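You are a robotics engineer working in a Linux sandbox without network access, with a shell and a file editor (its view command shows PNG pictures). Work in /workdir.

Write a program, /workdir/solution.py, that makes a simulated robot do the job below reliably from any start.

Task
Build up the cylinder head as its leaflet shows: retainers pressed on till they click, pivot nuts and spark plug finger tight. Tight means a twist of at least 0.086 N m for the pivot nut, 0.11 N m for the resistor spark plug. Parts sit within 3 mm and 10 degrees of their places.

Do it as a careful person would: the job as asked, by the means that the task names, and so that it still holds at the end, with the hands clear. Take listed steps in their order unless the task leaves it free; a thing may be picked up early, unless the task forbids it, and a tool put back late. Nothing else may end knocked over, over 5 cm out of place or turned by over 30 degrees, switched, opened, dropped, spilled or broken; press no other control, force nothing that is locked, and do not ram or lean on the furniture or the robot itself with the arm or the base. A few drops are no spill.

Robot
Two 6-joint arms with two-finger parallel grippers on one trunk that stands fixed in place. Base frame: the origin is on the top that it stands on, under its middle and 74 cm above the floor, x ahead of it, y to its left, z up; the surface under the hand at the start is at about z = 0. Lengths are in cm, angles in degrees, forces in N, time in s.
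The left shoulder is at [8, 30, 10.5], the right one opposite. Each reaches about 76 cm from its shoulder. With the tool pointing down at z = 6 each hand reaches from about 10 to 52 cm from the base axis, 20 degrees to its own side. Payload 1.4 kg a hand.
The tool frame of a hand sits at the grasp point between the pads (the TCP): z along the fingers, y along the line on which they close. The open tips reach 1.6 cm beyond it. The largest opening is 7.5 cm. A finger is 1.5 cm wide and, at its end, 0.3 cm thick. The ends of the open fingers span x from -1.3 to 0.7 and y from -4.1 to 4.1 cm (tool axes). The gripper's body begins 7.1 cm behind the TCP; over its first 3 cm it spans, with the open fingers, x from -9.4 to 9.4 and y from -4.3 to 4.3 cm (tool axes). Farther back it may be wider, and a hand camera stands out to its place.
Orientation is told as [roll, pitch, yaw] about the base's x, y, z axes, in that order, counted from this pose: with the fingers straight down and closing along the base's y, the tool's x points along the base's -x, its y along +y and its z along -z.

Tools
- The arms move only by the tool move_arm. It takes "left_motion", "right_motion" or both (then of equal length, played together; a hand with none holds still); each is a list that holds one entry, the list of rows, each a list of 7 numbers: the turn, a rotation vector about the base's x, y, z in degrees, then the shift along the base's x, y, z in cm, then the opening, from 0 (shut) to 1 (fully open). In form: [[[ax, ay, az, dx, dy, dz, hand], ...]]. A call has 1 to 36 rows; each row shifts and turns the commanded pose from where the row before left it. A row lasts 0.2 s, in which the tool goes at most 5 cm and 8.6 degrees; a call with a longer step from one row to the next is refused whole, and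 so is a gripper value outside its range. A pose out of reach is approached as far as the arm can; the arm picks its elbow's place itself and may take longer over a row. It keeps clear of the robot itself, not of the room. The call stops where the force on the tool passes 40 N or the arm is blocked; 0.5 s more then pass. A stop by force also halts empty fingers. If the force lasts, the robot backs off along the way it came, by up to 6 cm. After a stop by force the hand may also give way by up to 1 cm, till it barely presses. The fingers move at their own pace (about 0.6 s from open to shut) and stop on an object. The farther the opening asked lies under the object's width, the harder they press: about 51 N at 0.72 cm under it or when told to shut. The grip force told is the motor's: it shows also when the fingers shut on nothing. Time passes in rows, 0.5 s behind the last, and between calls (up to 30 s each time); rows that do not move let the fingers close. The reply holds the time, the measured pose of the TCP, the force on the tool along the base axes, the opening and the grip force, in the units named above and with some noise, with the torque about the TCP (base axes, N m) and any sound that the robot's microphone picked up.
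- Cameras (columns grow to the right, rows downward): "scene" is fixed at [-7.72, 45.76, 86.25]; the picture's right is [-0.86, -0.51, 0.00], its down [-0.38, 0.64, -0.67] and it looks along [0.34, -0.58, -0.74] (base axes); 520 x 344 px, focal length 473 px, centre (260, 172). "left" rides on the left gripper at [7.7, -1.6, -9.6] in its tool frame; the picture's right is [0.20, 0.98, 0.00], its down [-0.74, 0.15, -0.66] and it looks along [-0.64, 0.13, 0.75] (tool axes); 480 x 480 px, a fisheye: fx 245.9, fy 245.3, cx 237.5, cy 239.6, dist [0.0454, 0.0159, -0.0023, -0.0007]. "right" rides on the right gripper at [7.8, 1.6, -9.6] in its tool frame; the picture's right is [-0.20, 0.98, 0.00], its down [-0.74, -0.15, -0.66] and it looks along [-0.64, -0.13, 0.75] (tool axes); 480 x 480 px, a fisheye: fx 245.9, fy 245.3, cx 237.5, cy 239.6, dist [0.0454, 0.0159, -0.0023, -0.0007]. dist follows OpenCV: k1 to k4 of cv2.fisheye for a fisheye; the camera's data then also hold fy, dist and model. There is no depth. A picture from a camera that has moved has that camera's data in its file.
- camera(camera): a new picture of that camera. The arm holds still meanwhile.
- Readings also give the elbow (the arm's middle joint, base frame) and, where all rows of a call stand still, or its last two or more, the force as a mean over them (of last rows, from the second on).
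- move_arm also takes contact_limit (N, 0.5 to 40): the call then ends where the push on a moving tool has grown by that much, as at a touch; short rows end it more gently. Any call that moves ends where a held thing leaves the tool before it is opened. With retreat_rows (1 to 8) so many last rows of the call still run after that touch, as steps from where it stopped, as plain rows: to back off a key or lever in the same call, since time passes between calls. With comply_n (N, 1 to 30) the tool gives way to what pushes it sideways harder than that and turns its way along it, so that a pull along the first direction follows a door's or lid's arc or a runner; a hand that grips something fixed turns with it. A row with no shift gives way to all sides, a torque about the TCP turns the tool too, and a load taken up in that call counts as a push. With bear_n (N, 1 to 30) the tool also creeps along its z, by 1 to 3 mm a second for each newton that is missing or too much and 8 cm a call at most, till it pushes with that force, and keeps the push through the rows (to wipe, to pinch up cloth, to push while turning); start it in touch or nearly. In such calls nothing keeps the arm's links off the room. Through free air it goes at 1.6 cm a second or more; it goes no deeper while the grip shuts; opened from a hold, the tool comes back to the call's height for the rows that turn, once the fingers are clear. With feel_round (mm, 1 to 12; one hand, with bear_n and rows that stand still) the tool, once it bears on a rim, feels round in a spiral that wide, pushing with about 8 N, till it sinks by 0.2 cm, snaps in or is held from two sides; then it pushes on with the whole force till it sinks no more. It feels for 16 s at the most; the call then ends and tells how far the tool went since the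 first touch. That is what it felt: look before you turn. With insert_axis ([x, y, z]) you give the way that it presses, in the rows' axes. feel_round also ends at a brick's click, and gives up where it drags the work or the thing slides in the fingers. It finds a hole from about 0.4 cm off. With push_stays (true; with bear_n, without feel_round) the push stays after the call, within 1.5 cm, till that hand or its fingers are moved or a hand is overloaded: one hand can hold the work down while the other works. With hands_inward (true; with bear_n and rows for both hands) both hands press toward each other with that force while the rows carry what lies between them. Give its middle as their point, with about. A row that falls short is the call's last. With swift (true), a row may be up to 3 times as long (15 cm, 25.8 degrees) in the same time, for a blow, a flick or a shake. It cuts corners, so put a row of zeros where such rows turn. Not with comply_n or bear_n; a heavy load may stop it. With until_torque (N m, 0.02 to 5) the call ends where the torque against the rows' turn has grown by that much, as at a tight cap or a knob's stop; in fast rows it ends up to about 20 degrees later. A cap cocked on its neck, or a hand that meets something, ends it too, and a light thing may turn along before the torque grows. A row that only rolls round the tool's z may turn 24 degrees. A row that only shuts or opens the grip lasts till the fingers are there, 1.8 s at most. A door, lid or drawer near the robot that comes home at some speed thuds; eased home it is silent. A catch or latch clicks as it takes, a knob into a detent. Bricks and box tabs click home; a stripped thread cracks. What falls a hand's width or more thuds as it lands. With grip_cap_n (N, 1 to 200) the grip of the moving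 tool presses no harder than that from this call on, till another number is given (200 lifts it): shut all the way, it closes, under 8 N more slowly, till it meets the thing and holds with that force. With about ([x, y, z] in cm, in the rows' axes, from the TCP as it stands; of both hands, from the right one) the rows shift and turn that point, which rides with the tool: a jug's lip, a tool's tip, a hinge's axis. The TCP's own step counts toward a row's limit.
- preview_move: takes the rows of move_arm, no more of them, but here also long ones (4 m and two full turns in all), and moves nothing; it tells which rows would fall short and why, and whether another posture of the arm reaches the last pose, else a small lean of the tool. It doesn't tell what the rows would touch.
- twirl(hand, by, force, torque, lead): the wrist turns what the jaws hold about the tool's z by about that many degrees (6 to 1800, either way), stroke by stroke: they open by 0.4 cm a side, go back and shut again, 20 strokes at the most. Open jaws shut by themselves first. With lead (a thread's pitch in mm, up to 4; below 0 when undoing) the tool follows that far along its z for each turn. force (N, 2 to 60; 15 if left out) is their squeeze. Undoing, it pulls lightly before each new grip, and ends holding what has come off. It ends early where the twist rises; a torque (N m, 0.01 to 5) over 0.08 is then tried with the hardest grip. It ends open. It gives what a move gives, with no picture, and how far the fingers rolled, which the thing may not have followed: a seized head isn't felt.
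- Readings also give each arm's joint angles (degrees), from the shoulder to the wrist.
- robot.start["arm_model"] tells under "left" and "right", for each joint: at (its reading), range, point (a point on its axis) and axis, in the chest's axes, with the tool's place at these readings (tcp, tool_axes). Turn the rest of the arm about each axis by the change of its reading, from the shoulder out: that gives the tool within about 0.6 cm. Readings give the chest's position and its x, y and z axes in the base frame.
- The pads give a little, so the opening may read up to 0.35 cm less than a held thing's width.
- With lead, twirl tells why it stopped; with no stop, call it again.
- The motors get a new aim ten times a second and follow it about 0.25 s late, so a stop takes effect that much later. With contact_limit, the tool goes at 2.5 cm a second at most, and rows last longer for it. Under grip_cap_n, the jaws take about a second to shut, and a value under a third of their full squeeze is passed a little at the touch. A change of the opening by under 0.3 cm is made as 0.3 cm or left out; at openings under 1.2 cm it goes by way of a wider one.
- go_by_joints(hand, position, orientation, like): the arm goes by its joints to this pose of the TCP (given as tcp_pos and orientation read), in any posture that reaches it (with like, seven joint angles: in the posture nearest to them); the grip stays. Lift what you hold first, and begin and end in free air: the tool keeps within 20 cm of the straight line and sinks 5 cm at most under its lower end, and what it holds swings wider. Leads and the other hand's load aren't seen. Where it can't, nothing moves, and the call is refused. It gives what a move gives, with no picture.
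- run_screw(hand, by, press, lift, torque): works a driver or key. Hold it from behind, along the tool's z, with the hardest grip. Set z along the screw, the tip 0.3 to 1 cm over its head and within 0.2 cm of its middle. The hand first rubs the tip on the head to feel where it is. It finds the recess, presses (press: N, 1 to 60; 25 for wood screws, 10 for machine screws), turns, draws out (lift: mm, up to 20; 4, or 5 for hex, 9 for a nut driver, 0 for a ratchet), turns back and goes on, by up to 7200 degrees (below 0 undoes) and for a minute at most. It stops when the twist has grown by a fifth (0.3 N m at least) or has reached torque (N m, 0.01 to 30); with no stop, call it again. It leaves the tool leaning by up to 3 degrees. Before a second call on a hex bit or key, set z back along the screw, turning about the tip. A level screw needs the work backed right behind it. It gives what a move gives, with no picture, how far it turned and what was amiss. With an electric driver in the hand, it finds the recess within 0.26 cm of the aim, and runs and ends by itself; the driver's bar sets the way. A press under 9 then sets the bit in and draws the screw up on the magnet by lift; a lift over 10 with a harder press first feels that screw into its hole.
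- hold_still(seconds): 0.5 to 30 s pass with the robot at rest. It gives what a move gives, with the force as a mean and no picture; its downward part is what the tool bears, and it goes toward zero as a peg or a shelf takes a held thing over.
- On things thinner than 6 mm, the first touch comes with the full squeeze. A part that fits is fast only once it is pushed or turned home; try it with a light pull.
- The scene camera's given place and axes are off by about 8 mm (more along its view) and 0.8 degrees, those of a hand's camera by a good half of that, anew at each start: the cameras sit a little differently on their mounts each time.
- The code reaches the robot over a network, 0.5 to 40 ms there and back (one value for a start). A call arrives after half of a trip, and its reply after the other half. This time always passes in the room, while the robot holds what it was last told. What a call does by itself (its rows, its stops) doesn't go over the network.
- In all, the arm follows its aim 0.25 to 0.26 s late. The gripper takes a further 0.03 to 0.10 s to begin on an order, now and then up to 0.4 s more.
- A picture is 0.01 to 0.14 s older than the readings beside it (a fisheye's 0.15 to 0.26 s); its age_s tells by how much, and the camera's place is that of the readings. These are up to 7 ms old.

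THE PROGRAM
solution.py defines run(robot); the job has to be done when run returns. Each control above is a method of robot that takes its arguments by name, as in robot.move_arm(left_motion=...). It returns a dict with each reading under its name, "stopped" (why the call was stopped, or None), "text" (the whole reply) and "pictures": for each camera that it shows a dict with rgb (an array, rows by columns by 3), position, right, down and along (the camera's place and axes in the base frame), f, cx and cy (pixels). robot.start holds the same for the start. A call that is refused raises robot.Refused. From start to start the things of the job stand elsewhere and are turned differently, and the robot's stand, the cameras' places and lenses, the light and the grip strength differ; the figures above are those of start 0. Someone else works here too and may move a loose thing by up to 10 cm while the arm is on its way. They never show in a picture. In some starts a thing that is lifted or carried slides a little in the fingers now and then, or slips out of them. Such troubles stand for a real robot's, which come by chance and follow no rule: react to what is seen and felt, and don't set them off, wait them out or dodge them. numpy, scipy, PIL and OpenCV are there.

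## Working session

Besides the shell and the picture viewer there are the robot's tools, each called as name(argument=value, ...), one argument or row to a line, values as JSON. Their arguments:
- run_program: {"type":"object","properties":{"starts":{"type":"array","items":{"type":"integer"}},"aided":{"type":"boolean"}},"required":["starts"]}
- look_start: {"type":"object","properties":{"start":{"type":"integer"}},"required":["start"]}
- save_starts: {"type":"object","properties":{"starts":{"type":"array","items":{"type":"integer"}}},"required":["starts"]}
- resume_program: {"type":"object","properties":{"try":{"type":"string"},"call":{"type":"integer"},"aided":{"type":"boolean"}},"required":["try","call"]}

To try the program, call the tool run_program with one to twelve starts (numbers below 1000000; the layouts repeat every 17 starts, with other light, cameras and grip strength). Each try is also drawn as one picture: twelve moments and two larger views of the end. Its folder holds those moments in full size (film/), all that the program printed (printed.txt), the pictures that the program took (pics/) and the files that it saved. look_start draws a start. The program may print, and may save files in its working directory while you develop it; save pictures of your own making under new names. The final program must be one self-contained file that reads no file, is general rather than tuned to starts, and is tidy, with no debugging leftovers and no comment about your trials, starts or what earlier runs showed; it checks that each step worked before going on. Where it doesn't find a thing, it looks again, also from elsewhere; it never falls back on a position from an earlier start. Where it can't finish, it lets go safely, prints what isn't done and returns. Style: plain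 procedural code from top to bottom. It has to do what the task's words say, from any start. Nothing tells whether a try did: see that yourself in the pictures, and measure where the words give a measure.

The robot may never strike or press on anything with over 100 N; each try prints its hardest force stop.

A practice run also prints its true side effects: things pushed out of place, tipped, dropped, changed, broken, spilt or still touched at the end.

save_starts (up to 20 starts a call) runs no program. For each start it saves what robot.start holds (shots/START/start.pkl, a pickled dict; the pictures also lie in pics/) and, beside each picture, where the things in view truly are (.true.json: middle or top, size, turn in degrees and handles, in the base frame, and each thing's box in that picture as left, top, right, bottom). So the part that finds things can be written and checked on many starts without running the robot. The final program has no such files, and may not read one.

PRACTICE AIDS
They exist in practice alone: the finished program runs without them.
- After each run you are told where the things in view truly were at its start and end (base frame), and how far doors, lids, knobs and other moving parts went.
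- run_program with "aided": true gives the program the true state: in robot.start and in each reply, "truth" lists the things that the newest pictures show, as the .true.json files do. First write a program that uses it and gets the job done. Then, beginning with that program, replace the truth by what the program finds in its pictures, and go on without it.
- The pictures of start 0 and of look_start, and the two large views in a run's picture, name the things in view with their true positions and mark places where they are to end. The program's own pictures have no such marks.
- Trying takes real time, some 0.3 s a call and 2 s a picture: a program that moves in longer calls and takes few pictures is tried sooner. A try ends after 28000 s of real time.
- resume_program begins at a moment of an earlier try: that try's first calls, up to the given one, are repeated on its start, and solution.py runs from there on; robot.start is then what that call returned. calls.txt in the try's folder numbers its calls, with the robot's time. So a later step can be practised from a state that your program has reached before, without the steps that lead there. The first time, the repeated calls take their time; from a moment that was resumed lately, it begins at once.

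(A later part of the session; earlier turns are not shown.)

```bash
cd /workdir && cat src/e_find.py src/e_survey.py
```

```text
# ---------------------------------------------------------------- finding things

def onto_level(view, pixels, height):
    """Where the lines of sight through pixels meet a level."""
    camera = camera_of(view)
    rays = to_rays(view, pixels) @ camera[:3, :3].T
    return camera[:3, 3] + rays * ((height - camera[2, 3]) / np.minimum(rays[:, 2:], -1e-3))


def colours_on_table(view, skip=()):
    """Where a picture should show bare table, and how much lighter, redder and yellower than the wood each pixel is."""
    grid = np.stack(np.meshgrid(np.arange(1.5, 480, 4), np.arange(1.5, 480, 4)), axis=-1).reshape(-1, 2)
    places = onto_level(view, grid, 0.5)
    seen = carry(inv(camera_of(view)), places)
    bare = in_picture(view, grid) & (norm(seen, axis=1) < 60) & (places[:, 0] > -4) & (places[:, 0] < 66) & (abs(places[:, 1]) < 57)
    bare[bare] = unhidden(seen[bare], screens_in(view, skip, 0.5))
    bare = bare.reshape(120, 120)
    red, green, blue = cv2.split(np.log(cv2.GaussianBlur(view["image"], (0, 0), 0.8) + 8))
    colours = np.dstack([(red + green + blue) / 3, red - green, green - blue])
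    coarse = cv2.resize(colours, (120, 120), interpolation=cv2.INTER_AREA)
    wood = np.median(coarse[bare | ~bare.any()], axis=0)
    for _ in range(3):
        weights = (bare * np.exp(-0.5 * (((coarse - wood) / [0.5, 0.1, 0.08]) ** 2).sum(axis=2)) + 1e-6)[..., None]
        wood = cv2.GaussianBlur(coarse * weights, (0, 0), 8) / cv2.GaussianBlur(weights, (0, 0), 8)[..., None]
    return bare.repeat(4, axis=0).repeat(4, axis=1), colours - cv2.resize(wood, (480, 480))


def patches(mask, least):
    """The pixels of each connected patch in a mask, the largest first."""
    count, labels, stats, _ = cv2.connectedComponentsWithStats(mask.astype(np.uint8))
    return [np.argwhere(labels == k)[:, ::-1] for k in 1 + np.argsort(-stats[1:, 4]) if stats[k, 4] >= least]


def silhouette(view, form, pose):
    mask, pixels = np.zeros((480, 480), np.uint8), to_pixels(view, carry(pose, form["corners"]))
    for corners in np.split(pixels, form["splits"]):
        cv2.fillConvexPoly(mask, cv2.convexHull((corners * 16).round().astype(np.int32)), 1, cv2.LINE_8, 4)
    return mask > 0


def metal_in(colours, brass):
    """The pixels of brass, or those of steel."""
    light, red, yellow = cv2.split(colours)
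    glare = (light > 0.2) & (red < -0.1) & (yellow > red + 0.02)
    mask = (yellow > 0.13) | glare if brass else ((yellow < -0.11) & ~glare) | ((light < -0.9) & (yellow < 0.05))
    return cv2.morphologyEx(mask.astype(np.uint8), cv2.MORPH_CLOSE, np.ones((5, 5))) > 0


def trust_on_table(kind, pose):
    """A part on the table may shift and, unless it is round, turn."""
    turn = 0.1 if kind in ("spring", "retainer") and abs(pose[2, 2]) > 0.9 else 15
    return trust_in(at(*-carry(pose, [SHAPES[kind]["middle"]])[0]) @ pose, 2, 2, 0.005, 0.1, 0.1, turn)


def covering(view, form, pose, patch):
    """The pose, slid over the table, at which a shape covers a part of a patch best."""
    mask, drawn = np.zeros((480, 480), np.uint8), silhouette(view, form, pose).astype(np.uint8)
    mask[patch[:, 1], patch[:, 0]] = 1
    left, top, width, height = cv2.boundingRect(cv2.dilate(drawn, np.ones((7, 7))))
    if not width:
        return pose
    corner = cv2.minMaxLoc(cv2.matchTemplate(mask, drawn[top:top + height, left:left + width], cv2.TM_CCOEFF))[3]
    camera, middle = camera_of(view), carry(pose, [form["middle"]])
    pixel = to_pixels(view, middle)[0]
    before, after = onto_level(view, [pixel, pixel + corner - [left, top]], carry(camera, middle)[0, 2])
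    return inv(camera) @ at(*after - before) @ camera @ pose


def lying_at(view, patch, kind, rest):
    """The poses in the camera's frame of a part that rests in the middle of a patch, along it and in each other turn."""
    middle = carry(rest, [SHAPES[kind]["middle"]])[0]
    place, spread = onto_level(view, [patch.mean(axis=0)], middle[2])[0], np.cov(onto_level(view, patch, middle[2]).T)
    along = np.degrees(np.arctan2(2 * spread[0, 1], spread[0, 0] - spread[1, 1])) / 2
    turns = ROUND[:1] if len(PARTS[kind]["turns"]) > 1 and abs(rest[2, 2]) > 0.9 else ROUND + along
    return inv(camera_of(view)) @ at(*place[:2]) @ rz(turns) @ at(*-middle[:2]) @ rest


def fit_coil(view, pose, trust, screens):
    """The best fit of a spring's wire near a pose: the pose, its score and the wire's shape."""
    fits = [(*search(view, coil, [pose], trust, screens, 10, (1.5, 1, 0.6), 2)[:2], coil) for coil in map(coil_shape, range(0, 360, 30))]
    return max(fits, key=lambda result: result[1])


def spot_rod(view, patch):
    """The pose of a rod on the table if a patch is as long and thin as one, or None."""
    pose = camera_of(view) @ lying_at(view, patch, "rod", PARTS["rod"]["rests"][0])[0]
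    _, across, along = carry(inv(pose), onto_level(view, patch, 0.3)).T
    if abs(np.ptp(along) - ROD_LENGTH) < 1.3 and across.std() < 0.35:
        return pose @ at(z=(along.min() + along.max() - ROD_LENGTH) / 2)
    return None


def recognise(view, patch, metal, bare, brass, whole):
    """The part that explains a patch of metal best, as a whole or else in part: its merit, kind and pose."""
    camera, screens, found = camera_of(view), screens_in(view, loose_things()), [(0, None, None)]
    if "rod" in JOB["fallen"] and not brass and (pose := spot_rod(view, patch)) is not None:
        return 1.6, "rod", pose
    for kind, rest in [(kind, rest) for kind, part in PARTS.items() if part["brass"] == brass and kind != "rod"
                       for rest in part["rests"][:None if kind in JOB["fallen"] else 1]]:
        form, trust, guesses = SHAPES[kind], trust_on_table(kind, rest), lying_at(view, patch, kind, rest)
        size = len(patch) / (silhouette(view, form, guesses[0]).sum() + 1)
        if 0.3 < size < 3 if whole else size > 1.25:
            guesses = guesses if whole else [covering(view, form, guess, patch) for guess in guesses]
            pose, score, _ = search(view, form, guesses, trust, screens, 6, count=4, gap=1.5)
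            if kind == "spring" and kind in JOB["fallen"]:
                score = fit_coil(view, pose, trust, screens)[1] + 0.15
            drawn = silhouette(view, form, pose)
            around = cv2.dilate(drawn.astype(np.uint8), np.ones((11, 11))) > 0
            around[patch[:, 1], patch[:, 0]] |= whole
            overlap = (drawn & metal & bare).sum() / (((drawn | metal & around) & bare).sum() + 1)
            found.append(((score + overlap - 0.1 * (not whole)) * (shown_share(view, form, pose, screens) > 0.88), kind, camera @ pose))
    return max(found, key=lambda result: result[0])


def blueness_in(view):
    """How much bluer than the wood each pixel is."""
    red, _, blue = cv2.split(cv2.GaussianBlur(view["image"], (0, 0), 1) + 10)
    return (np.log(blue / red) - np.median(np.log(blue / red))) * (blue > 25)


def spot_head(view, level):
    """Seeks the head by the rim of its blue plate. Gives its pose in the camera's frame and that pose's weight, or None."""
    camera, form, blue = camera_of(view), SHAPES["head"], blueness_in(view) > level
    rim = rounded(-8.9, 4.8, 6.1, 0.3, 0.8)[[3, 10, 17, 24]]
    rim = np.linspace(rim, np.roll(rim, 1, axis=0), 12).reshape(-1, 3)
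    blueness, guesses = cv2.GaussianBlur(blue.astype(np.float32), (0, 0), 2), []
    shifts = at(*np.mgrid[-11:11:0.7, -11:11:0.7].reshape(2, -1))
    places = [onto_level(view, [patch.mean(axis=0)], 0.8)[0] for patch in patches(blue, 150)]
    for place in [place for place in places if norm(place) < 62][:2]:
        for yaw in range(0, 360, 10):
            poses = inv(camera) @ at(*place[:2]) @ shifts @ rz(yaw) @ at(2)
            near = rim[unhidden(carry(poses[len(poses) // 2], rim + [0, 0, 0.3]), [(form, poses[len(poses) // 2], -0.2)])]
            if len(near):
                pixels = to_pixels(view, carry(poses, near).reshape(-1, 3)).reshape(len(poses), -1, 2)
                scores = cv2.remap(blueness, pixels.astype(np.float32), None, cv2.INTER_LINEAR).sum(axis=1)
                guesses.append((scores.max(), poses[scores.argmax()]))
    guesses = [guess for _, guess in sorted(guesses, key=lambda guess: -guess[0])[:20]]
    if not guesses:
        return None
    screens = screens_in(view, things_of("head"))
    pose, score, told = search(view, form, guesses, within(3, 3, 2, 3, 3, 10), screens, 12, (5, 3, 2, 1, 0.6), 12, 3)
    elsewhere = things_of("head") and norm((camera @ pose - head_pose())[:2, 3]) > 12
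    return (pose, told) if score > 0.55 and shown_share(view, form, pose, screens) > 0.7 and not elsewhere else None


def spot_leaflet(view):
    """Seeks the leaflet round the largest white patches. Gives its pose in the camera's frame, or None."""
    white = (blueness_in(view) > 0.42) & (view["image"][..., 0] > np.median(view["image"][..., 0]))
    white = cv2.morphologyEx(white.astype(np.uint8), cv2.MORPH_OPEN, np.ones((5, 5)))
    camera, form = camera_of(view), SHAPES["leaflet"]
    guesses = [inv(camera) @ at(*onto_level(view, [patch.mean(axis=0)], 12)[0, :2]) @ rz(yaw) @ at(x, y)
               for patch in patches(white, 2000)[:2] for yaw, x, y in product(range(-40, 41, 10), (-3, 2, 7), (-6, 0, 6))]
    if not guesses:
        return None
    screens = screens_in(view, things_of("leaflet"))
    pose, score, _ = search(view, form, guesses, within(9, 9, 2, 2, 2, 10), screens, 30, (8, 5, 3, 2, 1, 0.6), 10, 4)
    return pose if score > 0.65 and shown_share(view, form, pose, screens) > 0.6 else None


def spot_stand(view):
    """Seeks the stand for the rods round each dark patch that may be its spare hole. Gives its score and pose."""
    (bare, colours), camera, screens = colours_on_table(view), camera_of(view), screens_in(view)
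    form, guesses = SHAPES["stand"], []
    for patch in patches(bare & (colours[..., 0] < -0.45) & (colours[..., 2] > -0.1), 25)[:8]:
        place = onto_level(view, [patch.mean(axis=0)], 2.6)[0]
        if 0.6 < len(patch) * (norm(place - camera[:3, 3]) / view["f"]) ** 2 < 2.5:
            guesses += list(inv(camera) @ at(*place[:2]) @ rz(np.arange(0, 360, 6)) @ at(0, 6.6))
    guesses = [guess for guess in guesses if shown_share(view, form, guess, screens) > 0.8]
    if not guesses:
        return 0.0, None
    pose, score, _ = search(view, form, guesses, within(1, 1, 0.02, 0.1, 0.1, 5), screens, 1.5)
    return score, camera @ pose


def see_in_stand(view, rod, reach):
    """Corrects the poses of the stand and of a rod in it. Gives the share of the rod's edges that were found."""
    camera, stand = camera_of(view), things_of("stand")[0]
    pose, score, _ = search(view, stand["shape"], [inv(camera) @ stand["pose"]], trust_on_table("stand", stand["pose"]),
                            screens_in(view, [stand]), reach)
    if score > 0.4:
        for thing in [stand, *[thing for thing in THINGS if "hole" in thing]][::-1]:
            thing["pose"] = camera @ pose @ inv(stand["pose"]) @ thing["pose"]
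    upright = inv(camera) @ stand["pose"] @ at(0, rod["hole"], 0.4)
    pose, score, _ = search(view, rod["shape"], [upright], within(0.03, 0.03, 0.005, 1.5, 1.5, 0.1), screens_in(view, [rod]), 0,
                            (8, 5, 3, 2, 1, 0.6))
    rod["pose"] = camera @ pose
    return score


def sharpness(view, points):
    """How well a view shows each point on the table, from 0 (hidden or far) to 1."""
    camera = camera_of(view)
    seen = carry(inv(camera), points)
    distance = norm(seen, axis=1)
    merit = ((42 - distance) / 18).clip(0, 1) * (((camera[2, 3] - points[:, 2]) / distance - 0.5) / 0.25).clip(0, 1)
    merit *= in_picture(view, (to_pixels(view, seen) - 240) * 1.12 + 240)
    merit[merit > 0] *= unhidden(seen[merit > 0], screens_in(view, loose_things(), 1.0))
    return merit


def note_part(merit, kind, pose):
    """Lists a part that was seen, unless a likelier one is listed in its place."""
    middle = carry(pose, [SHAPES[kind]["middle"]])
    rivals = [thing for thing in loose_things() if norm((middle_of(thing) - middle[0])[:2]) < 1.9
              or distances_to(SHAPES[kind], carry(inv(pose), [middle_of(thing)]))[0] < 0
              or distances_to(thing["shape"], carry(inv(place_of(thing)), middle))[0] < 0]
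    if all(merit > thing["merit"] for thing in rivals):
        THINGS[:] = things_but(rivals)
        add_thing(kind, pose=pose, merit=merit)


def scan(view):
    """Brings the list of loose parts up to date by a view. Gives the places of all the metal that it shows."""
    (bare, colours), camera, places = colours_on_table(view, loose_things()), camera_of(view), [np.full(3, 999.0)]
    for brass in (True, False):
        metal = metal_in(colours, brass)
        queue = patches(metal & bare, 12)
        for patch in queue:
            place = onto_level(view, [patch.mean(axis=0)], 0.8)[0]
            distance = norm(place - camera[:3, 3])
            if not 0.6 < len(patch) * (distance / view["f"]) ** 2 < 60:
                continue
            places.append(place)
            for whole in (True, False) if distance < 34 and camera[2, 3] - 0.8 > 0.65 * distance else ():
                merit, kind, pose = recognise(view, patch, metal, bare, brass, whole)
                if merit > 1.3:
                    note_part(merit, kind, pose)
                    drawn = cv2.dilate(silhouette(view, SHAPES[kind], inv(camera) @ pose).astype(np.uint8), np.ones((7, 7)))
                    left = patch[drawn[patch[:, 1], patch[:, 0]] == 0]
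                    queue += [left] * (0.2 < len(left) / len(patch) < 0.9)
                    break
    for thing in loose_things():
        middle = middle_of(thing) * [1, 1, 0] + [0, 0, 0.8]
        if norm(places - middle, axis=1).min() > 3.5 and sharpness(view, middle[None])[0] > 0.4:
            forget(thing)
    for y in set(ROD_HOLES) - {thing.get("hole") for thing in THINGS} if "rod" in JOB["fallen"] else ():
        rod = add_thing("rod", pose=things_of("stand")[0]["pose"] @ at(0, y, 0.4), hole=y)
        in_sight = shown_share(view, rod["shape"], inv(camera) @ rod["pose"], screens_in(view, [rod])) > 0.65
        if not (in_sight and norm(middle_of(rod) - camera[:3, 3]) < 30 and see_in_stand(view, rod, 8) > 0.6):
            forget(rod)
    return places


# ---------------------------------------------------------------- looking round

def begin(robot):
    """Sets up the arms, with nothing known yet of their errors or of the room, and lifts them clear of it."""
    spreads = np.r_[np.tile([2.5] * 6 + [1.2] * 3 + [0.8] * 3 + [0.2] * 3 + [0.4] * 3, 2), 30, 30, 30]
    JOB.update(robot=robot, reply=robot.start, state=np.zeros(39), known=within(*spreads), floor=13, clicks=0, lost=[],
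               fallen=set(), random=np.random.default_rng(0))
    THINGS.clear()
    add_thing("mast", pose=at())
    for hand in HANDS:
        learn_arm(hand, robot.start)
        add_thing("shoulder", pose=at(*ARM[hand]["base"]))
    for hand in HANDS:
        ARM[hand]["mount"] = find_mount(view_of(hand, robot.start["pictures"][hand]))
    for hand in HANDS:
        take_command(hand)
        slide(hand, at(z=7) @ tool_now(hand) @ ry(-12))
        park(hand)


def viewpoints(hand, target, nearest, farthest, count, leans=(-30, 40)):
    """Joints of postures from which the hand's camera has a point in free sight below the fingers."""
    uniform = JOB["random"].uniform
    turns = downward(uniform(-180, 180, count), uniform(*leans, count)) @ rx(uniform(-30, 30, count))
    rays = (turns @ ry(uniform(-27, -3, count)) @ rx(uniform(-18, 18, count)))[:, :3, 2]
    eyes = target - rays * uniform(nearest, farthest, (count, 1))
    joints = joints_for(hand, at(*eyes.T) @ turns @ at(*-MOUNT[hand][:3, 3]))
    joints = joints[leeway(hand, joints) > 4]
    return joints[height_at(hand, joints, FULL_OPENING) > max(JOB["floor"] + 1, 6)]


def view_from(hand, joints):
    """What a view from a posture would hold, but for its picture."""
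    return dict(view_of(hand, JOB["robot"].start["pictures"][hand]), joints=joints, width=FULL_OPENING)


def outlooks(hand):
    """Poses from which to look about: high up, and once the head is known, aimed at it."""
    for bearing, lean in ((30, 25), (25, 55), (55, 25), (5, 25), (45, 45), (0, 50), (75, 25), (-25, 25), (40, 35), (15, 35), (60, 40)):
        yield at(*ARM[hand]["base"]) @ rz(-bearing if hand == "left" else bearing) @ at(26, 0, 20 + lean / 5) @ downward(0, lean)
    if things_of("head"):
        postures = viewpoints(hand, carry(head_pose(), [[-2, 0, 4]])[0], 28, 34, 1000)
        yield from true_pose(hand, postures[height_at(hand, postures, FULL_OPENING) > 19][:8])


def look_out(hand):
    """Looks about till it sees the head and the leaflet. Gives the head's fit, and the view of the leaflet with its pose in it."""
    head = leaflet = None
    for pose in outlooks(hand):
        if (head is None or leaflet is None) and travel(hand, pose, FULL_OPENING):
            view = look(hand)
            if head is None and (head := spot_head(view, 0.85) or spot_head(view, 0.65) or spot_head(view, 0.5)):
                seen = camera_of(view) @ head[0]
                if not things_of("head"):
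                    JOB["state"][36:] = *seen[:2, 3], to_step(seen)[5]
                    add_thing("head", on_head=at())
                learn_from(view, *head)
            if leaflet is None and (pose := spot_leaflet(view)) is not None:
                leaflet = view, pose
    return head, leaflet


def calibrate_arm(hand, count=7):
    """Looks at the head from postures that differ as much as they can. Gives the views that showed it."""
    room, postures = room_for(hand), viewpoints(hand, carry(head_pose(), [[-2, 0, DECK]])[0], 15, 30, 4000)
    chosen, views, apart = [], [], norm(postures - joints_now(hand), axis=1)
    while len(chosen) < count and apart.max(initial=0) > 0:
        posture = postures[apart.argmax()]
        apart[apart.argmax()] = 0
        if gap_at(hand, posture, room, FULL_OPENING) > 2.9:
            chosen.append(posture)
            apart = np.minimum(apart, norm(postures - posture, axis=1))
    while chosen:
        posture = chosen.pop(np.argmin(norm(chosen - joints_now(hand), axis=1)))
        if travel(hand, true_pose(hand, posture), FULL_OPENING):
            view = look(hand)
            if see_head(view, (45,) if len(views) < 3 else (15, 45), learn=True):
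                views.append(view)
    return views


def place_leaflet(view, pose, margin):
    """Notes the leaflet as seen in a view, nearer by a margin."""
    seen = camera_of(view) @ pose @ at(-9.6)
    THINGS[:] = things_but(things_of("leaflet"))
    add_thing("leaflet", pose=at(*seen[:2, 3]) @ rz(to_step(seen)[5]) @ at(9.6 - margin))


def find_head():
    """Finds the head and the leaflet and calibrates both arms. Gives the views taken, or None."""
    views = {}
    for hand in HANDS * 2:
        if hand in views:
            continue
        before = dict(state=JOB["state"].copy(), known=JOB["known"])
        head, leaflet = look_out(hand)
        if leaflet:
            place_leaflet(*leaflet, 3)
        own = calibrate_arm(hand) if head else []
        if 0 < len(own) < 5:
            own += calibrate_arm(hand)
        if len(own) >= 5:
            views[hand] = own
            if leaflet:
                place_leaflet(*leaflet, 0.3)
        park(hand)
        if hand not in views:
            JOB.update(before)
            THINGS[:] = things_but([] if views else things_of("head"))
    return sum(views.values(), []) if len(views) == 2 else None


def table_spots():
    """Points all over the part of the table that the hands reach."""
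    spots = np.array([(x, y, 0.7) for x in np.arange(-2, 62, 1.5) for y in np.arange(-54, 55, 1.5)])
    free = np.min([norm(spots[:, :2] - ARM[hand]["base"], axis=1) for hand in HANDS], axis=0) < 56
    for thing in things_but(loose_things()):
        free &= distances_to(thing["shape"], carry(inv(place_of(thing)), spots)) > 0.8
    return spots[free]


def next_view(spots, interest):
    """Takes a picture of as many interesting spots as can be seen at once. Gives the views taken."""
    offers, rooms = [], {hand: room_for(hand, drops=()) for hand in HANDS}
    for target in spots[JOB["random"].choice(len(spots), 8, p=interest / interest.sum())]:
        for hand in HANDS:
            for posture in viewpoints(hand, target, max(JOB["floor"] + 10, 18), 32, 400)[:8]:
                offers.append((sharpness(view_from(hand, posture), spots) ** 2 @ interest, hand, posture))
    for _, hand, posture in sorted(offers, key=lambda offer: -offer[0]):
        if gap_at(hand, posture, rooms[hand], FULL_OPENING) > 2.5:
            park(other_than(hand))
            if travel(hand, true_pose(hand, posture), FULL_OPENING):
                return [look(hand)]
    return []


def find_stand(views):
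    """Finds the stand with its rods, in the views or in further ones that are added to them."""
    spots, found, new = table_spots(), [], list(views)
    interest = np.exp(-norm(spots - head_pose()[:3, 3], axis=1) / 15)
    for number in range(25):
        for view in new:
            found.append(spot_stand(view))
            interest *= 0.3 ** sharpness(view, spots)
        score, pose = max(found, key=lambda result: result[0])
        if score > 0.7 - 0.007 * number:
            add_thing("stand", pose=pose)
            for y in ROD_HOLES:
                add_thing("rod", pose=pose @ at(0, y, 0.4), hole=y)
            JOB["floor"] = 3
            return True
        hinted = score > 0.5 and number % 2 == 0
        new = next_view(spots, interest + (norm(spots - pose[:3, 3], axis=1) < 6) if hinted else interest)
        views += new
    return False


def survey(kinds, near, views=()):
    """Looks over the table, beginning near a point, till all parts of these kinds are accounted for."""
    spots, metal = table_spots(), []
    seen, likely = np.zeros(len(spots)), np.exp(-norm(spots[:, :2] - near[:2], axis=1) / 12)
    for _ in range(45):
        for view in views:
            seen += sharpness(view, spots)
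            metal += scan(view)
        sure = [thing for thing in loose_things()
                if thing["merit"] > 1.5 or seen[norm(spots - middle_of(thing), axis=1).argmin()] > 1 + 15 * (1.52 - thing["merit"])]
        doubtful = things_but(sure + things_but(loose_things()))
        if all(len([thing for thing in things_but(doubtful) if thing["kind"] == kind]) >= len(PARTS[kind]["places"]) for kind in kinds):
            break
        known = cKDTree(np.concatenate([carry(thing["pose"], thing["shape"]["dots"]) for thing in sure] + [[[999, 0, 0]]]))
        hints = [place for place in metal if known.query(place)[0] > 1.8] + [middle_of(thing) for thing in doubtful] + [[999, 0, 0]]
        views = next_view(spots, (likely + 5 * (cKDTree(hints).query(spots)[0] < 1.6)) * 0.25 ** seen)
```

```bash
cd /workdir && cat x_right.py; cat lg.sh; ./lg.sh 045_start105 1195 1260 200 | grep -v '! move_arm' | head -70
```

```text
"""practice experiment: let parts fall, fetch them again, and check how they are held"""
from x_drop import *
trace('inspect',lambda r,t:f"tilt {np.degrees(np.arccos(t['pose'][2,2].clip(-1,1))):.0f} {middle_of(t)} {trt(t)}")
_cm=C.choose_move
def cm(thing,place):
    if thing.get('skip'): return np.inf,None,None,None
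    r=_cm(thing,place); return (min(r[0],1e9),*r[1:])
C.choose_move=cm
def go(robot):
    C.begin(Spy(robot))
    if not C.find_all(): return
    LOG['keep']=0
    rng=np.random.default_rng(int(abs(robot.start['left_tcp_pos'][0])*1000))
    for kind in list(rng.permutation(['retainer','rocker','guide','nut','spring','spring','plug','rod']))*2:
        kind=str(kind); place=PARTS[kind]['places'][0]
        for n in range(4):
            for h in HANDS: ARM[h]['shunned']=[]
            c0=LOG['calls']; hand=C.fetch(kind,place)
            if hand is None: say('RESULT',kind,n,'NOT FETCHED',LOG['calls']-c0); break
            thing=ARM[hand]['held']; seat=choose_seat(hand,place); ARM[hand]['head']=head_pose(); C.park(other_than(hand))
            if seat is not None and C.travel(hand,tool_for(hand,seat,PARTS[kind]['gates'][0]+1.6)):
                look(hand); say('RESULT',kind,n,'calls',LOG['calls']-c0,holds(hand),trt(thing))
            else: say('RESULT',kind,n,'no seat')
            for t in things_of(kind):
                if t is not thing and 'hole' not in t: t.update(skip=True,merit=3)
                elif t is not thing: t['skip']=True
            if not holds(hand) or n==3 or (n and (kind in('rod','spring') or LOG['calls']-c0>60)): C.empty_hand(hand); break
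            toss(hand,thing,rng)
        for t in THINGS: t.pop('skip',None)
        for h in HANDS: C.empty_hand(h)
        if LOG['calls']>1300: break
def run(robot): guarded(lambda:go(robot))
#!/bin/bash
# lg.sh RUN from to
awk -v a=$2 -v b=$3 '{n=substr($1,2)+0} /^\[/ && n>=a && n<=b' runs/$1/log.txt | sed -E 's/ +/ /g; s/locate (left|right) (True|False) -> //; s/F \[[^]]*\] //; s/; the commanded pose is now the measured one//' | cut -c1-${4:-150}
[1197] RESULT spring 1 calls 32 True T[24.6, -10.9, 15.4] y-109.0 t179 z[13.9, 16.9]
[1204] set_down right [ 27.93 -42.11 0.06] -> True 
[1204] empty_hand right -> None 
[1204] empty_hand left -> None 
[1204] empty_hand right -> None 
[1207] survey (spring) [ 27.94 -42. 1.56] -> None 
[1207] choose_move plug (-7.20,0) -> (7.32,right,{},None) at [32.17 18.77 0.97] lean 40 skew 0.0 w 2.17 
[1210] see_on_table right plug 25 -> True 0.63 [32.47 18.99 0.97] 
[1212] see_on_table right plug 8 -> True 0.62 [32.75 18.89 0.97] 
[1216] feel_table right plug -> True 0.78 
[1217] see_on_table right plug 5 -> True 0.68 [32.44 18.44 1.23] 
[1223] pick right plug {} -> True w 2.07 T[31.3, 18.4, 0.9] y150.0 t91 z[-0.1, 2.0] 
[1227] RESULT plug 0 calls 23 True T[31.3, 18.4, 0.9] y150.0 t91 z[-0.1, 2.0]
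[1234] survey (plug) [31.68 17.45 6.45] -> None 
[1234] choose_move plug (-7.20,0) -> (7.11,right,{},None) at [30.64 17.31 0.97] lean 45 skew 0.0 w 2.17 
[1237] see_on_table right plug 25 -> True 0.58 [30.62 17.88 0.97] 
[1239] see_on_table right plug 8 -> True 0.59 [30.5 17.72 0.97] 
[1242] feel_table right plug -> True 0.77 
[1243] see_on_table right plug 5 -> True 0.63 [30.76 17.57 1.2 ] 
[1248] pick right plug {} -> True w 2.07 T[31.3, 18.4, 0.9] y150.0 t91 z[-0.1, 2.0] 
[1251] RESULT plug 1 calls 20 True T[31.3, 18.4, 0.9] y150.0 t91 z[-0.1, 2.0]
```

```bash
cd /workdir && ./lg.sh 045_start107 600 680 200 | grep -v '! move_arm' | head -50; sed -n '/^PARTS/,$p' src/b_shapes.py
```

```text
[602] pick left retainer {} -> True w 2.09 T[34.0, 7.5, 0.5] y-36.0 t0 z[0.0, 0.9] 
[605] RESULT retainer 2 calls 83 True T[34.0, 7.5, 0.5] y-36.0 t0 z[0.0, 0.9]
[612] see_on_table left retainer 15 -> True 0.81 [33.9 32.1 0.45] 
[612] set_down left [34. 32. 0.] -> True 
[612] empty_hand left -> None 
[612] empty_hand left -> None 
[612] empty_hand right -> None 
[612] choose_move plug (-7.20,0) -> (6.87,right,{},None) at [ 26.98 -16.47 0.97] lean 40 skew 0.0 w 2.17 
[617] see_on_table right plug 25 -> True 0.70 [ 26.84 -16.43 0.97] 
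[619] see_on_table right plug 8 -> True 0.69 [ 26.75 -16.46 0.97] 
[621] feel_table right plug -> True 2.11 
[622] see_on_table right plug 5 -> True 0.73 [ 26.8 -16.44 1. ] 
[627] pick right plug {} -> True w 2.05 T[26.6, -15.9, 0.9] y-28.0 t92 z[-0.1, 2.0] 
[630] RESULT plug 0 calls 18 True T[26.6, -15.9, 0.9] y-28.0 t92 z[-0.1, 2.0]
[644] survey (plug) [ 23.27 -21.98 9. ] -> None 
[644] choose_move plug (-7.20,0) -> (6.85,right,{},None) at [ 28.84 -41.94 0.97] lean 40 skew 0.0 w 2.17 
[647] see_on_table right plug 25 -> True 0.61 [ 29.02 -42.06 0.97] 
[649] see_on_table right plug 8 -> True 0.63 [ 28.91 -41.93 0.97] 
[651] feel_table right plug -> True 2.06 
[652] see_on_table right plug 5 -> True 0.71 [ 28.82 -41.83 1.29] 
[656] pick right plug {} -> True w 2.05 T[26.6, -15.9, 0.9] y-28.0 t92 z[-0.1, 2.0] 
[659] RESULT plug 1 calls 24 True T[26.6, -15.9, 0.9] y-28.0 t92 z[-0.1, 2.0]
PARTS = {
    "guide": dict(name="push rod guide", brass=True, places=[(0, 0)], turns=[0], force=35,
                  rests=[at(), at(z=1.61) @ rx(180), at(z=3.035) @ ry(90), at(z=0.73) @ ry(-144), *at(z=3.31) @ rx([90, -90])],
                  grips=[((1.9, 0, 1), Y_AXIS, 6.62, 0.9)] + [((2, y, 1.1), X_AXIS, 2.1, 0.9) for y in (-2.2, 0, 2.2)],
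                  gates=(13.95, 12.35, 9.05), seat=8.45, shows=0.5),
    "spring": dict(name="valve spring", brass=False, places=[(VALVE_X, y) for y in SIDES], turns=ROUND, force=20,
                   rests=[at(), at(z=1.1) @ ry(90)], grips=[((0, 0, 2.1), RADIAL, 2.1, 0.9)],
                   gates=(12.3, 9.1), seat=8.45, shows=0.42, length=3),
    "retainer": dict(name="spring retainer", brass=True, places=[(VALVE_X, y) for y in SIDES], turns=ROUND, force=35,
                     rests=[at(), at(z=0.9) @ rx(180), at(z=1.09) @ ry(90)], grips=[((0, 0, 0.7), RADIAL, 2.2, 1.15)],
                     gates=(12.3, 11.8), seat=11.2, shows=0.5, plain=0.14),
    "rod": dict(name="push rod", brass=False, places=[(ROD_X, y) for y in SIDES], turns=ROUND, force=35,
                rests=[at(z=0.3) @ ry(90)], grips=[((0, 0, 10.6), RADIAL, 0.6, 0.9), ((0, 0, 6.5), Y_AXIS, 0.6, 0.9)],
                gates=(10.05, 8.42, 4.6), seat=3.8, shows=0.55, length=ROD_LENGTH),
    "rocker": dict(name="rocker arm", brass=False, places=[(0, y) for y in SIDES], turns=[0], force=35,
                   rests=[at(), at(z=1.69) @ rx(180), *at(z=0.91) @ rx([90, -90]), *at(z=0.48) @ rx([54, -54])],
                   grips=[((0.2, 0, 1.1), Y_AXIS, 1.94, 0.9), ((1.7, 0, 0.75), Y_AXIS, 1.8, 0.9),
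                          ((-1.5, 0, 0.7), Y_AXIS, 1.8, 0.9), ((-0.1, 0, 0.7), X_AXIS, 5.95, 0.9)],
                   gates=(13.8, 12.75), seat=12.1, shows=0.5),
    "nut": dict(name="pivot nut", brass=True, places=[(0, y) for y in SIDES], turns=ROUND, force=35,
                rests=[at(z=0.75) @ ry(90), at(), at(z=2.36) @ rx(180)],
                grips=[((0, 0, 1.75), RADIAL, 1.73, 1.15), ((0, 0, 1.18), Z_AXIS, 2.36, 1.15)],
                gates=(14.0,), seat=13.5, shows=0.5, hexagon=1.85, tight=12.8, twist=0.14),
    "plug": dict(name="spark plug", brass=False, places=[(PLUG_X, 0)], turns=ROUND, force=35,
                 rests=[at(z=0.97) @ ry(90)], grips=[((0, 0, 2.5), Y_AXIS, 2.17, 1.0), ((0, 0, 4.4), Y_AXIS, 1.3, 1.0)],
                 gates=(8.42,), seat=7.8, shows=0.38, hexagon=2.6, tight=7.3, twist=0.18),
}
```

```bash
cd /workdir && ./lg.sh 045_start107 659 1050 170 | grep -v '! move_arm' | head -70
```

```text
[659] RESULT plug 1 calls 24 True T[26.6, -15.9, 0.9] y-28.0 t92 z[-0.1, 2.0]
[702] travel left [-6.94 24.47 9.13] 7.50 -> False NO WAY (8s)
[706] travel left [-10.78 17.15 14.08] 7.50 -> False NO WAY (5s)
[750] travel left [-8.35 14.9 8.42] 7.50 -> False NO WAY (8s)
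[765] travel right [ 21.43 -48.38 24. ] -> False NO WAY (6s)
[765] travel right [ 14.21 -52.54 24. ] -> False NO WAY (6s)
[765] travel right [ 27.75 -40.13 24. ] -> False NO WAY (6s)
[852] survey (plug) [32.39 23.42 7.97] -> None 
[1024] travel right [ 42.76 -11.48 17.86] 7.50 -> False NO WAY (5s)
[1048] survey (plug) [37.53 -4.55 0. ] -> None 
[1048] RESULT plug 2 NOT FETCHED 385
[1048] empty_hand left -> None 
[1048] empty_hand right -> None 
[1048] choose_move rod (2.00,-2.10) -> (5.41,right,{},None) at [ 41.19 -24.98 6.15] lean 25 skew 0.0 w 0.6 
[1048] choose_move rod (2.00,-2.10) -> (5.41,right,{},None) at [ 41.27 -20.58 6.15] lean 25 skew 0.0 w 0.6 
```

```bash
cd /workdir && cat src/f_plan.py
```

```text
# ---------------------------------------------------------------- choosing hand, grasp and way

LIFT = 3.5


def opening_for(width):
    return min(width + 1.2, FULL_OPENING)


def pads_point(lean, depth, height):
    """The point of the pads, in the tool's frame, that is to meet a point at a height over the table."""
    point, corner = np.array([0, 0, depth]), np.array([0.6 if lean > 0 else -0.6, 0, 1.46])
    return corner + (point - corner) * min(1, (height - 0.01) / (downward(0, lean)[2, :3] @ (point - corner)))


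@lru_cache(None)
def grasps_of(kind):
    """The ways to take a part: the tool's pose in the part's frame as it holds it, and as it reaches for it.

    A hand that reaches askew turns the part as the fingers close.
    """
    part, grasps = PARTS[kind], []
    for rest, (number, (point, axes, width, depth)) in product(part["rests"] + [at()] * (kind == "rod"), enumerate(part["grips"])):
        point, level = carry(rest, [point])[0], [axis for axis in axes @ rest[:3, :3].T if abs(axis[2]) < 0.1]
        turns = [np.degrees(np.arctan2(axis[1], axis[0])) + side for axis in level for side in (-90, 90)]
        skews = list(product((0, -10, 10), (0, -15, 15) if width < 2.3 else (0,))) if len(turns) == 2 and width > 1 else [(0, 0)]
        for turn, lean, (tilt, twist) in product(turns, range(-40, 46, 5), skews):
            holding, reaching = (inv(rest) @ at(*point) @ rz(turn) @ skew @ downward(0, lean) @ at(*-pads_point(lean, depth, point[2]))
                                 for skew in (at(), rz(twist) @ rx(tilt)))
            if distances_to(hand_shape(opening_for(width)), carry(inv(reaching), SHAPES[kind]["dots"])).min() > 0:
                grasps.append(dict(holding=holding, reaching=reaching, width=width, fits=number == tilt == twist == 0,
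                                   skew=0.2 * (abs(tilt) + abs(twist)), low=point[2] < 0.5))
    return grasps


def shun(hand, tool):
    """Notes a pose of the tool at which something failed, so that the next plan is another."""
    ARM[hand]["shunned"].append(np.nan_to_num(joints_for(hand, tool), nan=999))


def shun_grasp(hand, thing, grasp):
    """Notes that a hand failed to take a part with a grasp; any grasp of that width is then less welcome."""
    shun(hand, thing["pose"] @ grasp["reaching"])
    thing.setdefault("failures", []).append((hand, grasp["width"]))


def strain(hand, tools, rises):
    """What it costs to work at these poses of the tool and so high above them; infinite where out of reach."""
    postures = np.array([joints_for(hand, at(z=height) @ tools) for height in rises])
    room, lean = leeway(hand, postures).min(axis=0), np.degrees(np.arccos(-tools[..., 2, 2].clip(-1, 1)))
    camera_below = (-tools[..., 2, :3] @ MOUNT[hand][:3, 3]).clip(0)
    base = ARM[hand]["base"]
    span = (tools @ inv(ARM[hand]["tip"]))[..., :2, 3] - base
    near_mast = (14 - norm(base + span * (-span @ base / (span ** 2).sum(axis=-1)).clip(0, 1)[..., None], axis=-1)).clip(0, 5)
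    failures = sum(np.exp(-(norm(postures[0] - joints, axis=-1) / 25) ** 2) for joints in ARM[hand]["shunned"])
    stretch = ((35 - postures[..., 2].min(axis=0)) / 15).clip(0) ** 2
    costs = 4 / np.maximum(room, 2.5) + (lean / 40) ** 2 + stretch + 0.6 * camera_below + 0.7 * near_mast + 1.5 * failures
    return np.where(room > 2.5, costs, np.inf)


def body_gap(hand, postures, width):
    """The least gap between a hand and the robot's body as the robot reckons it, which is what it keeps clear by."""
    dots = carry(read_pose(hand, postures), hand_shape(round(width, 1))["dots"]).reshape(-1, 3)
    return min(distances_to(thing["shape"], dots[norm(dots[:, :2] - thing["pose"][:2, 3], axis=1) < 10] - thing["pose"][:3, 3]).min(initial=3)
               for thing in things_of("shoulder") + things_of("mast"))


def crowding(hand, tool, rises, room, width):
    """What it costs to go straight down to a pose of the tool; infinite where the room is in the way."""
    postures = joints_for(hand, at(z=np.linspace(0, max(rises), 4)) @ tool)
    gap = min(body_gap(hand, postures, width) - 0.2, *(gap_at(hand, joints, room, width, False) for joints in postures))
    return np.inf if gap < 0.05 else 1.5 * max(1 / (gap + 0.1) - 1.2, 0)


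def open_places(thing, count=14):
    """Places on open parts of the table, spread out before the robot, each with every turn."""
    spots = np.array([(x, y) for x in range(14, 48, 2) for y in range(-42, 43, 2)])
    dots = np.concatenate([carry(place_of(other), other["shape"]["dots"]) for other in things_but([thing])])
    gaps = cKDTree(dots[:, :2]).query(spots)[0] - max(thing["shape"]["radius"] - 4, 0)
    reach = np.min([norm(spots - ARM[hand]["base"], axis=1) for hand in HANDS], axis=0)
    merit, poses = np.where((gaps > 5) & (reach > 17), np.minimum(gaps, 11) - 0.15 * abs(reach - 28), -np.inf), []
    for _ in range(count):
        if merit.max() > -np.inf:
            spot = spots[merit.argmax()]
            merit[norm(spots - spot, axis=1) < 7] = -np.inf
            poses += list(at(*spot) @ rz(ROUND[::2]))
    return np.array(poses).reshape(-1, 4, 4)


def centred(kind, poses):
    """The same poses of a part, with its middle over the origin."""
    middles = carry(poses, [SHAPES[kind]["middle"]])[..., 0, :]
    return at(-middles[..., 0], -middles[..., 1]) @ poses


def headroom(tools, width):
    """By how much the hand may sink from these poses: the fingers to the table, all else to a little over it."""
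    corners = np.r_[hand_shape(round(opening_for(width), 1))["corners"], CAMERA_BOX["corners"]]
    return (tools[..., 2, :3] @ corners.T + tools[..., 2, 3:] - 0.8 * (corners[:, 2] < -3)).min(axis=-1)


def above_table(tools, widths):
    """Whether the hand is level enough and clear of the table at each of these poses."""
    tilts = abs(tools[..., 2, 1])
    clear = (tilts < 0.2) & (tools[..., 2, 2] < -0.6)
    for width in set(widths):
        chosen = clear & (widths == width)
        clear[chosen] = headroom(tools[chosen], width) > -0.01 - 2 * tilts[chosen].clip(0, 0.1)
    return clear


def seats_at(kind, place):
    return at(*place, PARTS[kind]["seat"]) @ rz(PARTS[kind]["turns"])


def taking_costs(thing):
    """What each grasp of a part, where it is, costs each hand, but for what is in the way."""
    grasps = grasps_of(thing["kind"])
    tools, widths, skews = (np.array([grasp[key] for grasp in grasps]) for key in ("reaching", "width", "skew"))
    tools = thing["pose"] @ tools
    failures = [sum(widths == width for tried, width in thing.get("failures", ()) if tried == hand) for hand in HANDS]
    costs = [strain(hand, tools, (0, LIFT + 1)) + skews + 1.5 * count for hand, count in zip(HANDS, failures)]
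    return np.where(above_table(tools, widths), costs, np.inf)


def choose_move(thing, place):
    """The first of the fewest and easiest moves that bring a part to its place on the head.

    Gives the cost of all moves, the hand, the grasp and where to set the part down (None: on the head).
    """
    kind, part, first = thing["kind"], PARTS[thing["kind"]], taking_costs(thing)
    seats, entry = head_pose() @ seats_at(kind, place), part["gates"][0] - part["seat"] + 0.6
    poses = np.r_[thing["pose"][None], seats, open_places(thing) @ centred(kind, part["rests"][0])]
    on_head = np.isin(np.arange(len(poses)), 1 + np.arange(len(seats)))
    useful = np.isfinite(first).any(axis=0) | [grasp["fits"] for grasp in grasps_of(kind)]
    grasps = [grasp for grasp, wanted in zip(grasps_of(kind), useful) if wanted]
    holding, widths, fits, skews = (np.array([grasp[key] for grasp in grasps]) for key in ("holding", "width", "fits", "skew"))
    usable, heights = {False: above_table(poses[-1] @ holding, widths), True: fits}, {False: (0, LIFT + 1), True: (0, entry, entry + 1.5)}
    costs = np.full((len(poses), 2, len(grasps)), np.inf)
    for (side, hand), (node, goal) in product(enumerate(HANDS), enumerate(on_head)):
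        costs[node, side, usable[goal]] = strain(hand, poses[node] @ holding[usable[goal]], heights[goal]) + skews[usable[goal]]
    costs[0] = first[:, useful]
    costs, checked = (costs + 0.3 * ~fits).reshape(len(poses), -1), set()
    rooms = [room_for(hand, [thing], drops=()) for hand in HANDS]
    while True:
        ahead, steps = np.where(on_head, 0, np.inf), []
        for _ in range(4):
            arrive = costs + ahead[:, None]
            leave = costs + arrive.min(axis=0) + 4
            steps.append((leave.argmin(axis=1), arrive.argmin(axis=0)))
            ahead = np.where(on_head, 0, leave.min(axis=1))
        if ahead[0] == np.inf:
            return np.inf, None, None, None
        node, route = 0, []
        for grasp_from, node_with in steps[::-1]:
            if not on_head[node]:
                route += [(node, grasp_from[node]), (node_with[grasp_from[node]], grasp_from[node])]
                node = route[-1][0]
        if checked.issuperset(route):
            node, number = route[1]
            return ahead[0], HANDS[number // len(grasps)], grasps[number % len(grasps)], None if on_head[node] else poses[node]
        for node, number in set(route) - checked:
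            side, grasp = divmod(number, len(grasps))
            tool = poses[node] @ grasps[grasp]["holding" if node else "reaching"]
            costs[node, number] += crowding(HANDS[side], tool, heights[on_head[node]], rooms[side], opening_for(widths[grasp]))
            checked.add((node, number))


def askew(kind, poses):
    """How far these poses of a part are tilted from its usual rest."""
    return np.degrees(abs(np.arccos(poses[..., 2, 2].clip(-1, 1)) - np.arccos(PARTS[kind]["rests"][0][2, 2])))


def releases(kind, in_hand, width):
    """The lowest poses in which a held part can be let go over the origin, for each lean of the tool, and their costs."""
    poses = centred(kind, downward(0, np.arange(-55, 71, 5)) @ in_hand)
    poses = at(z=-carry(poses, SHAPES[kind]["corners"])[..., 2].min(axis=-1)) @ poses
    falls = (-headroom(poses @ inv(in_hand), width)).clip(0)
    return at(z=falls) @ poses, np.where(falls < 3.2, askew(kind, poses) / 4 + falls, np.inf)


def choose_clearing(thing):
    """The hand and the grasp with which a part is best taken, to be laid down in its usual rest. Both None if there is none."""
    grasps, costs = grasps_of(thing["kind"]), taking_costs(thing)
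    for number in np.flatnonzero(np.isfinite(costs).any(axis=0)):
        costs[:, number] += releases(thing["kind"], inv(grasps[number]["holding"]), grasps[number]["width"])[1].min()
    rooms, best = [room_for(hand, [thing], drops=()) for hand in HANDS], (np.inf, None, None)
    for side, number in zip(*np.unravel_index(np.argsort(costs, axis=None), costs.shape)):
        if costs[side, number] < best[0]:
            tool, opening = thing["pose"] @ grasps[number]["reaching"], opening_for(grasps[number]["width"])
            cost = costs[side, number] + crowding(HANDS[side], tool, (0, LIFT + 1), rooms[side], opening)
            if cost < best[0]:
                best = cost, HANDS[side], grasps[number]
    return best[1:]
```

```bash
cd /workdir && ./lg.sh 045_start106 705 745 170 | grep -v '! move_arm' | head -30; echo; ./lg.sh 045_start112 590 616 170 | grep -v '! move_arm' | head -20; echo; ./lg.sh 045_start114 850 910 170 | grep -v '! move_arm' | head -30
```

```text
[706] pick right guide {} -> True w 6.57 T[20.5, 3.6, 3.9] y-120.0 t1 z[3.0, 4.7] 
[709] RESULT guide 0 calls 43 True T[38.0, -4.0, 16.1] y-90.0 t1 z[15.3, 17.0]
[719] survey (guide) [21.85 21.86 7.21] -> None 
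[721] inspect guide -> None tilt 180 [14.61 28.69 0.81] T[15.4, 28.3, 0.8] y79.0 t180 z[0.0, 1.7] 
[721] choose_move guide (0,0) -> (inf,None,None,None) 
[724] survey (guide) [14.61 28.69 0.81] -> None 
[726] inspect guide -> None tilt 180 [14.73 28.72 0.8 ] T[15.4, 28.3, 0.8] y79.0 t180 z[0.0, 1.7] 
[726] choose_move guide (0,0) -> (inf,None,None,None) 
[726] choose_clearing guide -> (None,None) 
[726] make_room guide -> False 
[726] RESULT guide 1 NOT FETCHED 13
[726] empty_hand left -> None 
[726] empty_hand right -> None 
[726] choose_move rocker (0,-2.10) -> (4.93,right,{},None) at [25.93 10.14 0.85] lean 20 skew 0.0 w 1.94 
[726] choose_move rocker (0,-2.10) -> (9.47,right,{},[ 32. -32.09 0. ]) at [45.86 -9.31 0.85] lean 5 skew 0.0 w 1.94 
[729] see_on_table right rocker 25 -> True 0.74 [25.66 10.12 0.85] 
[731] see_on_table right rocker 8 -> True 0.73 [25.66 10.15 0.85] 
[733] feel_table right rocker -> True 1.89 
[734] see_on_table right rocker 5 -> True 0.68 [25.59 10.06 1.02] 
[740] pick right rocker {} -> True w 1.83 T[26.2, 9.9, 3.8] y-67.0 t1 z[2.9, 4.7] 
[741] travel right [36.52 -6.09 17.21] -> False NO WAY 
[741] RESULT rocker 0 no seat
[742] empty_hand right -> None 
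[742] empty_hand left -> None 
[742] empty_hand right -> None 

[590] RESULT plug 2 calls 21 True T[29.6, 6.0, 13.1] y61.0 t6 z[9.3, 16.9]
[597] survey (plug) [ 29.97 -13.87 7.9 ] -> None 
[597] choose_move plug (-7.20,0) -> (31.39,right,{},[ 25.82 -13.16 0.97]) at [ 37.5 -11.43 0.97] lean 41 skew 5.0 w 2.17 (4s)
[600] see_on_table right plug 25 -> True 0.57 [ 37.75 -11.56 0.97] 
[602] see_on_table right plug 8 -> True 0.60 [ 37.89 -11.45 0.97] 
[604] feel_table right plug -> False 1.76 
[605] pick right plug {} -> False w 3.41 T[38.0, -12.3, 0.9] y-16.0 t92 z[-0.6, 2.5] 
[605] choose_move plug (-7.20,0) -> (inf,None,None,None) (4s)
[614] survey (plug) [ 37.89 -11.45 0.97] -> None 
[614] choose_move plug (-7.20,0) -> (inf,None,None,None) (5s)
[614] choose_clearing plug -> (None,None) (2s)
[614] make_room plug -> False (2s)
[614] RESULT plug 3 NOT FETCHED 20
[614] empty_hand left -> None 
[614] empty_hand right -> None 
[614] choose_move rocker (0,-2.10) -> (5.08,left,{},None) at [46.83 13.88 0.84] lean 20 skew 0.0 w 1.94 
[614] choose_move rocker (0,-2.10) -> (10.38,right,{},[ 22.05 -10.08 0. ]) at [ 17.08 -21.72 0.85] lean 25 skew 0.0 w 1.94 

[858] inspect rocker -> None tilt 180 [16.41 13.5 0.85] T[16.1, 13.3, 0.9] y-178.0 t180 z[0.0, 1.7] (6s)
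[858] choose_move rocker (0,-2.10) -> (inf,None,None,None) 
[858] choose_clearing rocker -> (right,{}) 
[863] see_on_table right rocker 25 -> True 0.61 [16.29 14.87 0.85] 
[865] see_on_table right rocker 8 -> True 0.57 [16.38 14.8 0.85] 
[867] feel_table right rocker -> True 2.01 
[868] see_on_table right rocker 5 -> True 0.64 [16.38 13.96 1.3 ] 
[873] pick right rocker {} -> True w 1.85 T[16.2, 13.1, 3.9] y-178.0 t179 z[3.0, 4.8] 
[879] set_down right [ 23.59 -31.29 2.75] -> True 
[879] empty_hand right -> None 
[879] make_room rocker -> True (2s)
[882] survey (rocker) [ 23.88 -32.22 2.99] -> None 
[893] inspect rocker -> None tilt 0 [ 22.06 -29.21 0.85] T[21.4, -29.0, 0.9] y-135.0 t0 z[0.0, 1.7] (7s)
[893] choose_move rocker (0,-2.10) -> (4.80,right,{},None) at [ 22.06 -29.21 0.85] lean 15 skew 0.0 w 1.94 
[897] see_on_table right rocker 25 -> True 0.76 [ 22.12 -29.18 0.85] 
[899] see_on_table right rocker 8 -> True 0.72 [ 22.11 -29.09 0.85] 
[901] feel_table right rocker -> True 2.58 
[902] see_on_table right rocker 5 -> True 0.78 [ 22.14 -29.1 0.93] 
[906] pick right rocker {} -> True w 1.82 T[21.3, -29.1, 4.4] y-134.0 t0 z[3.5, 5.2] 
[907] travel right [ 37.67 -16.12 17.3 ] -> False NO WAY 
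[907] RESULT rocker 1 no seat
[908] empty_hand right -> None 
[908] empty_hand left -> None 
[908] empty_hand right -> None 
```

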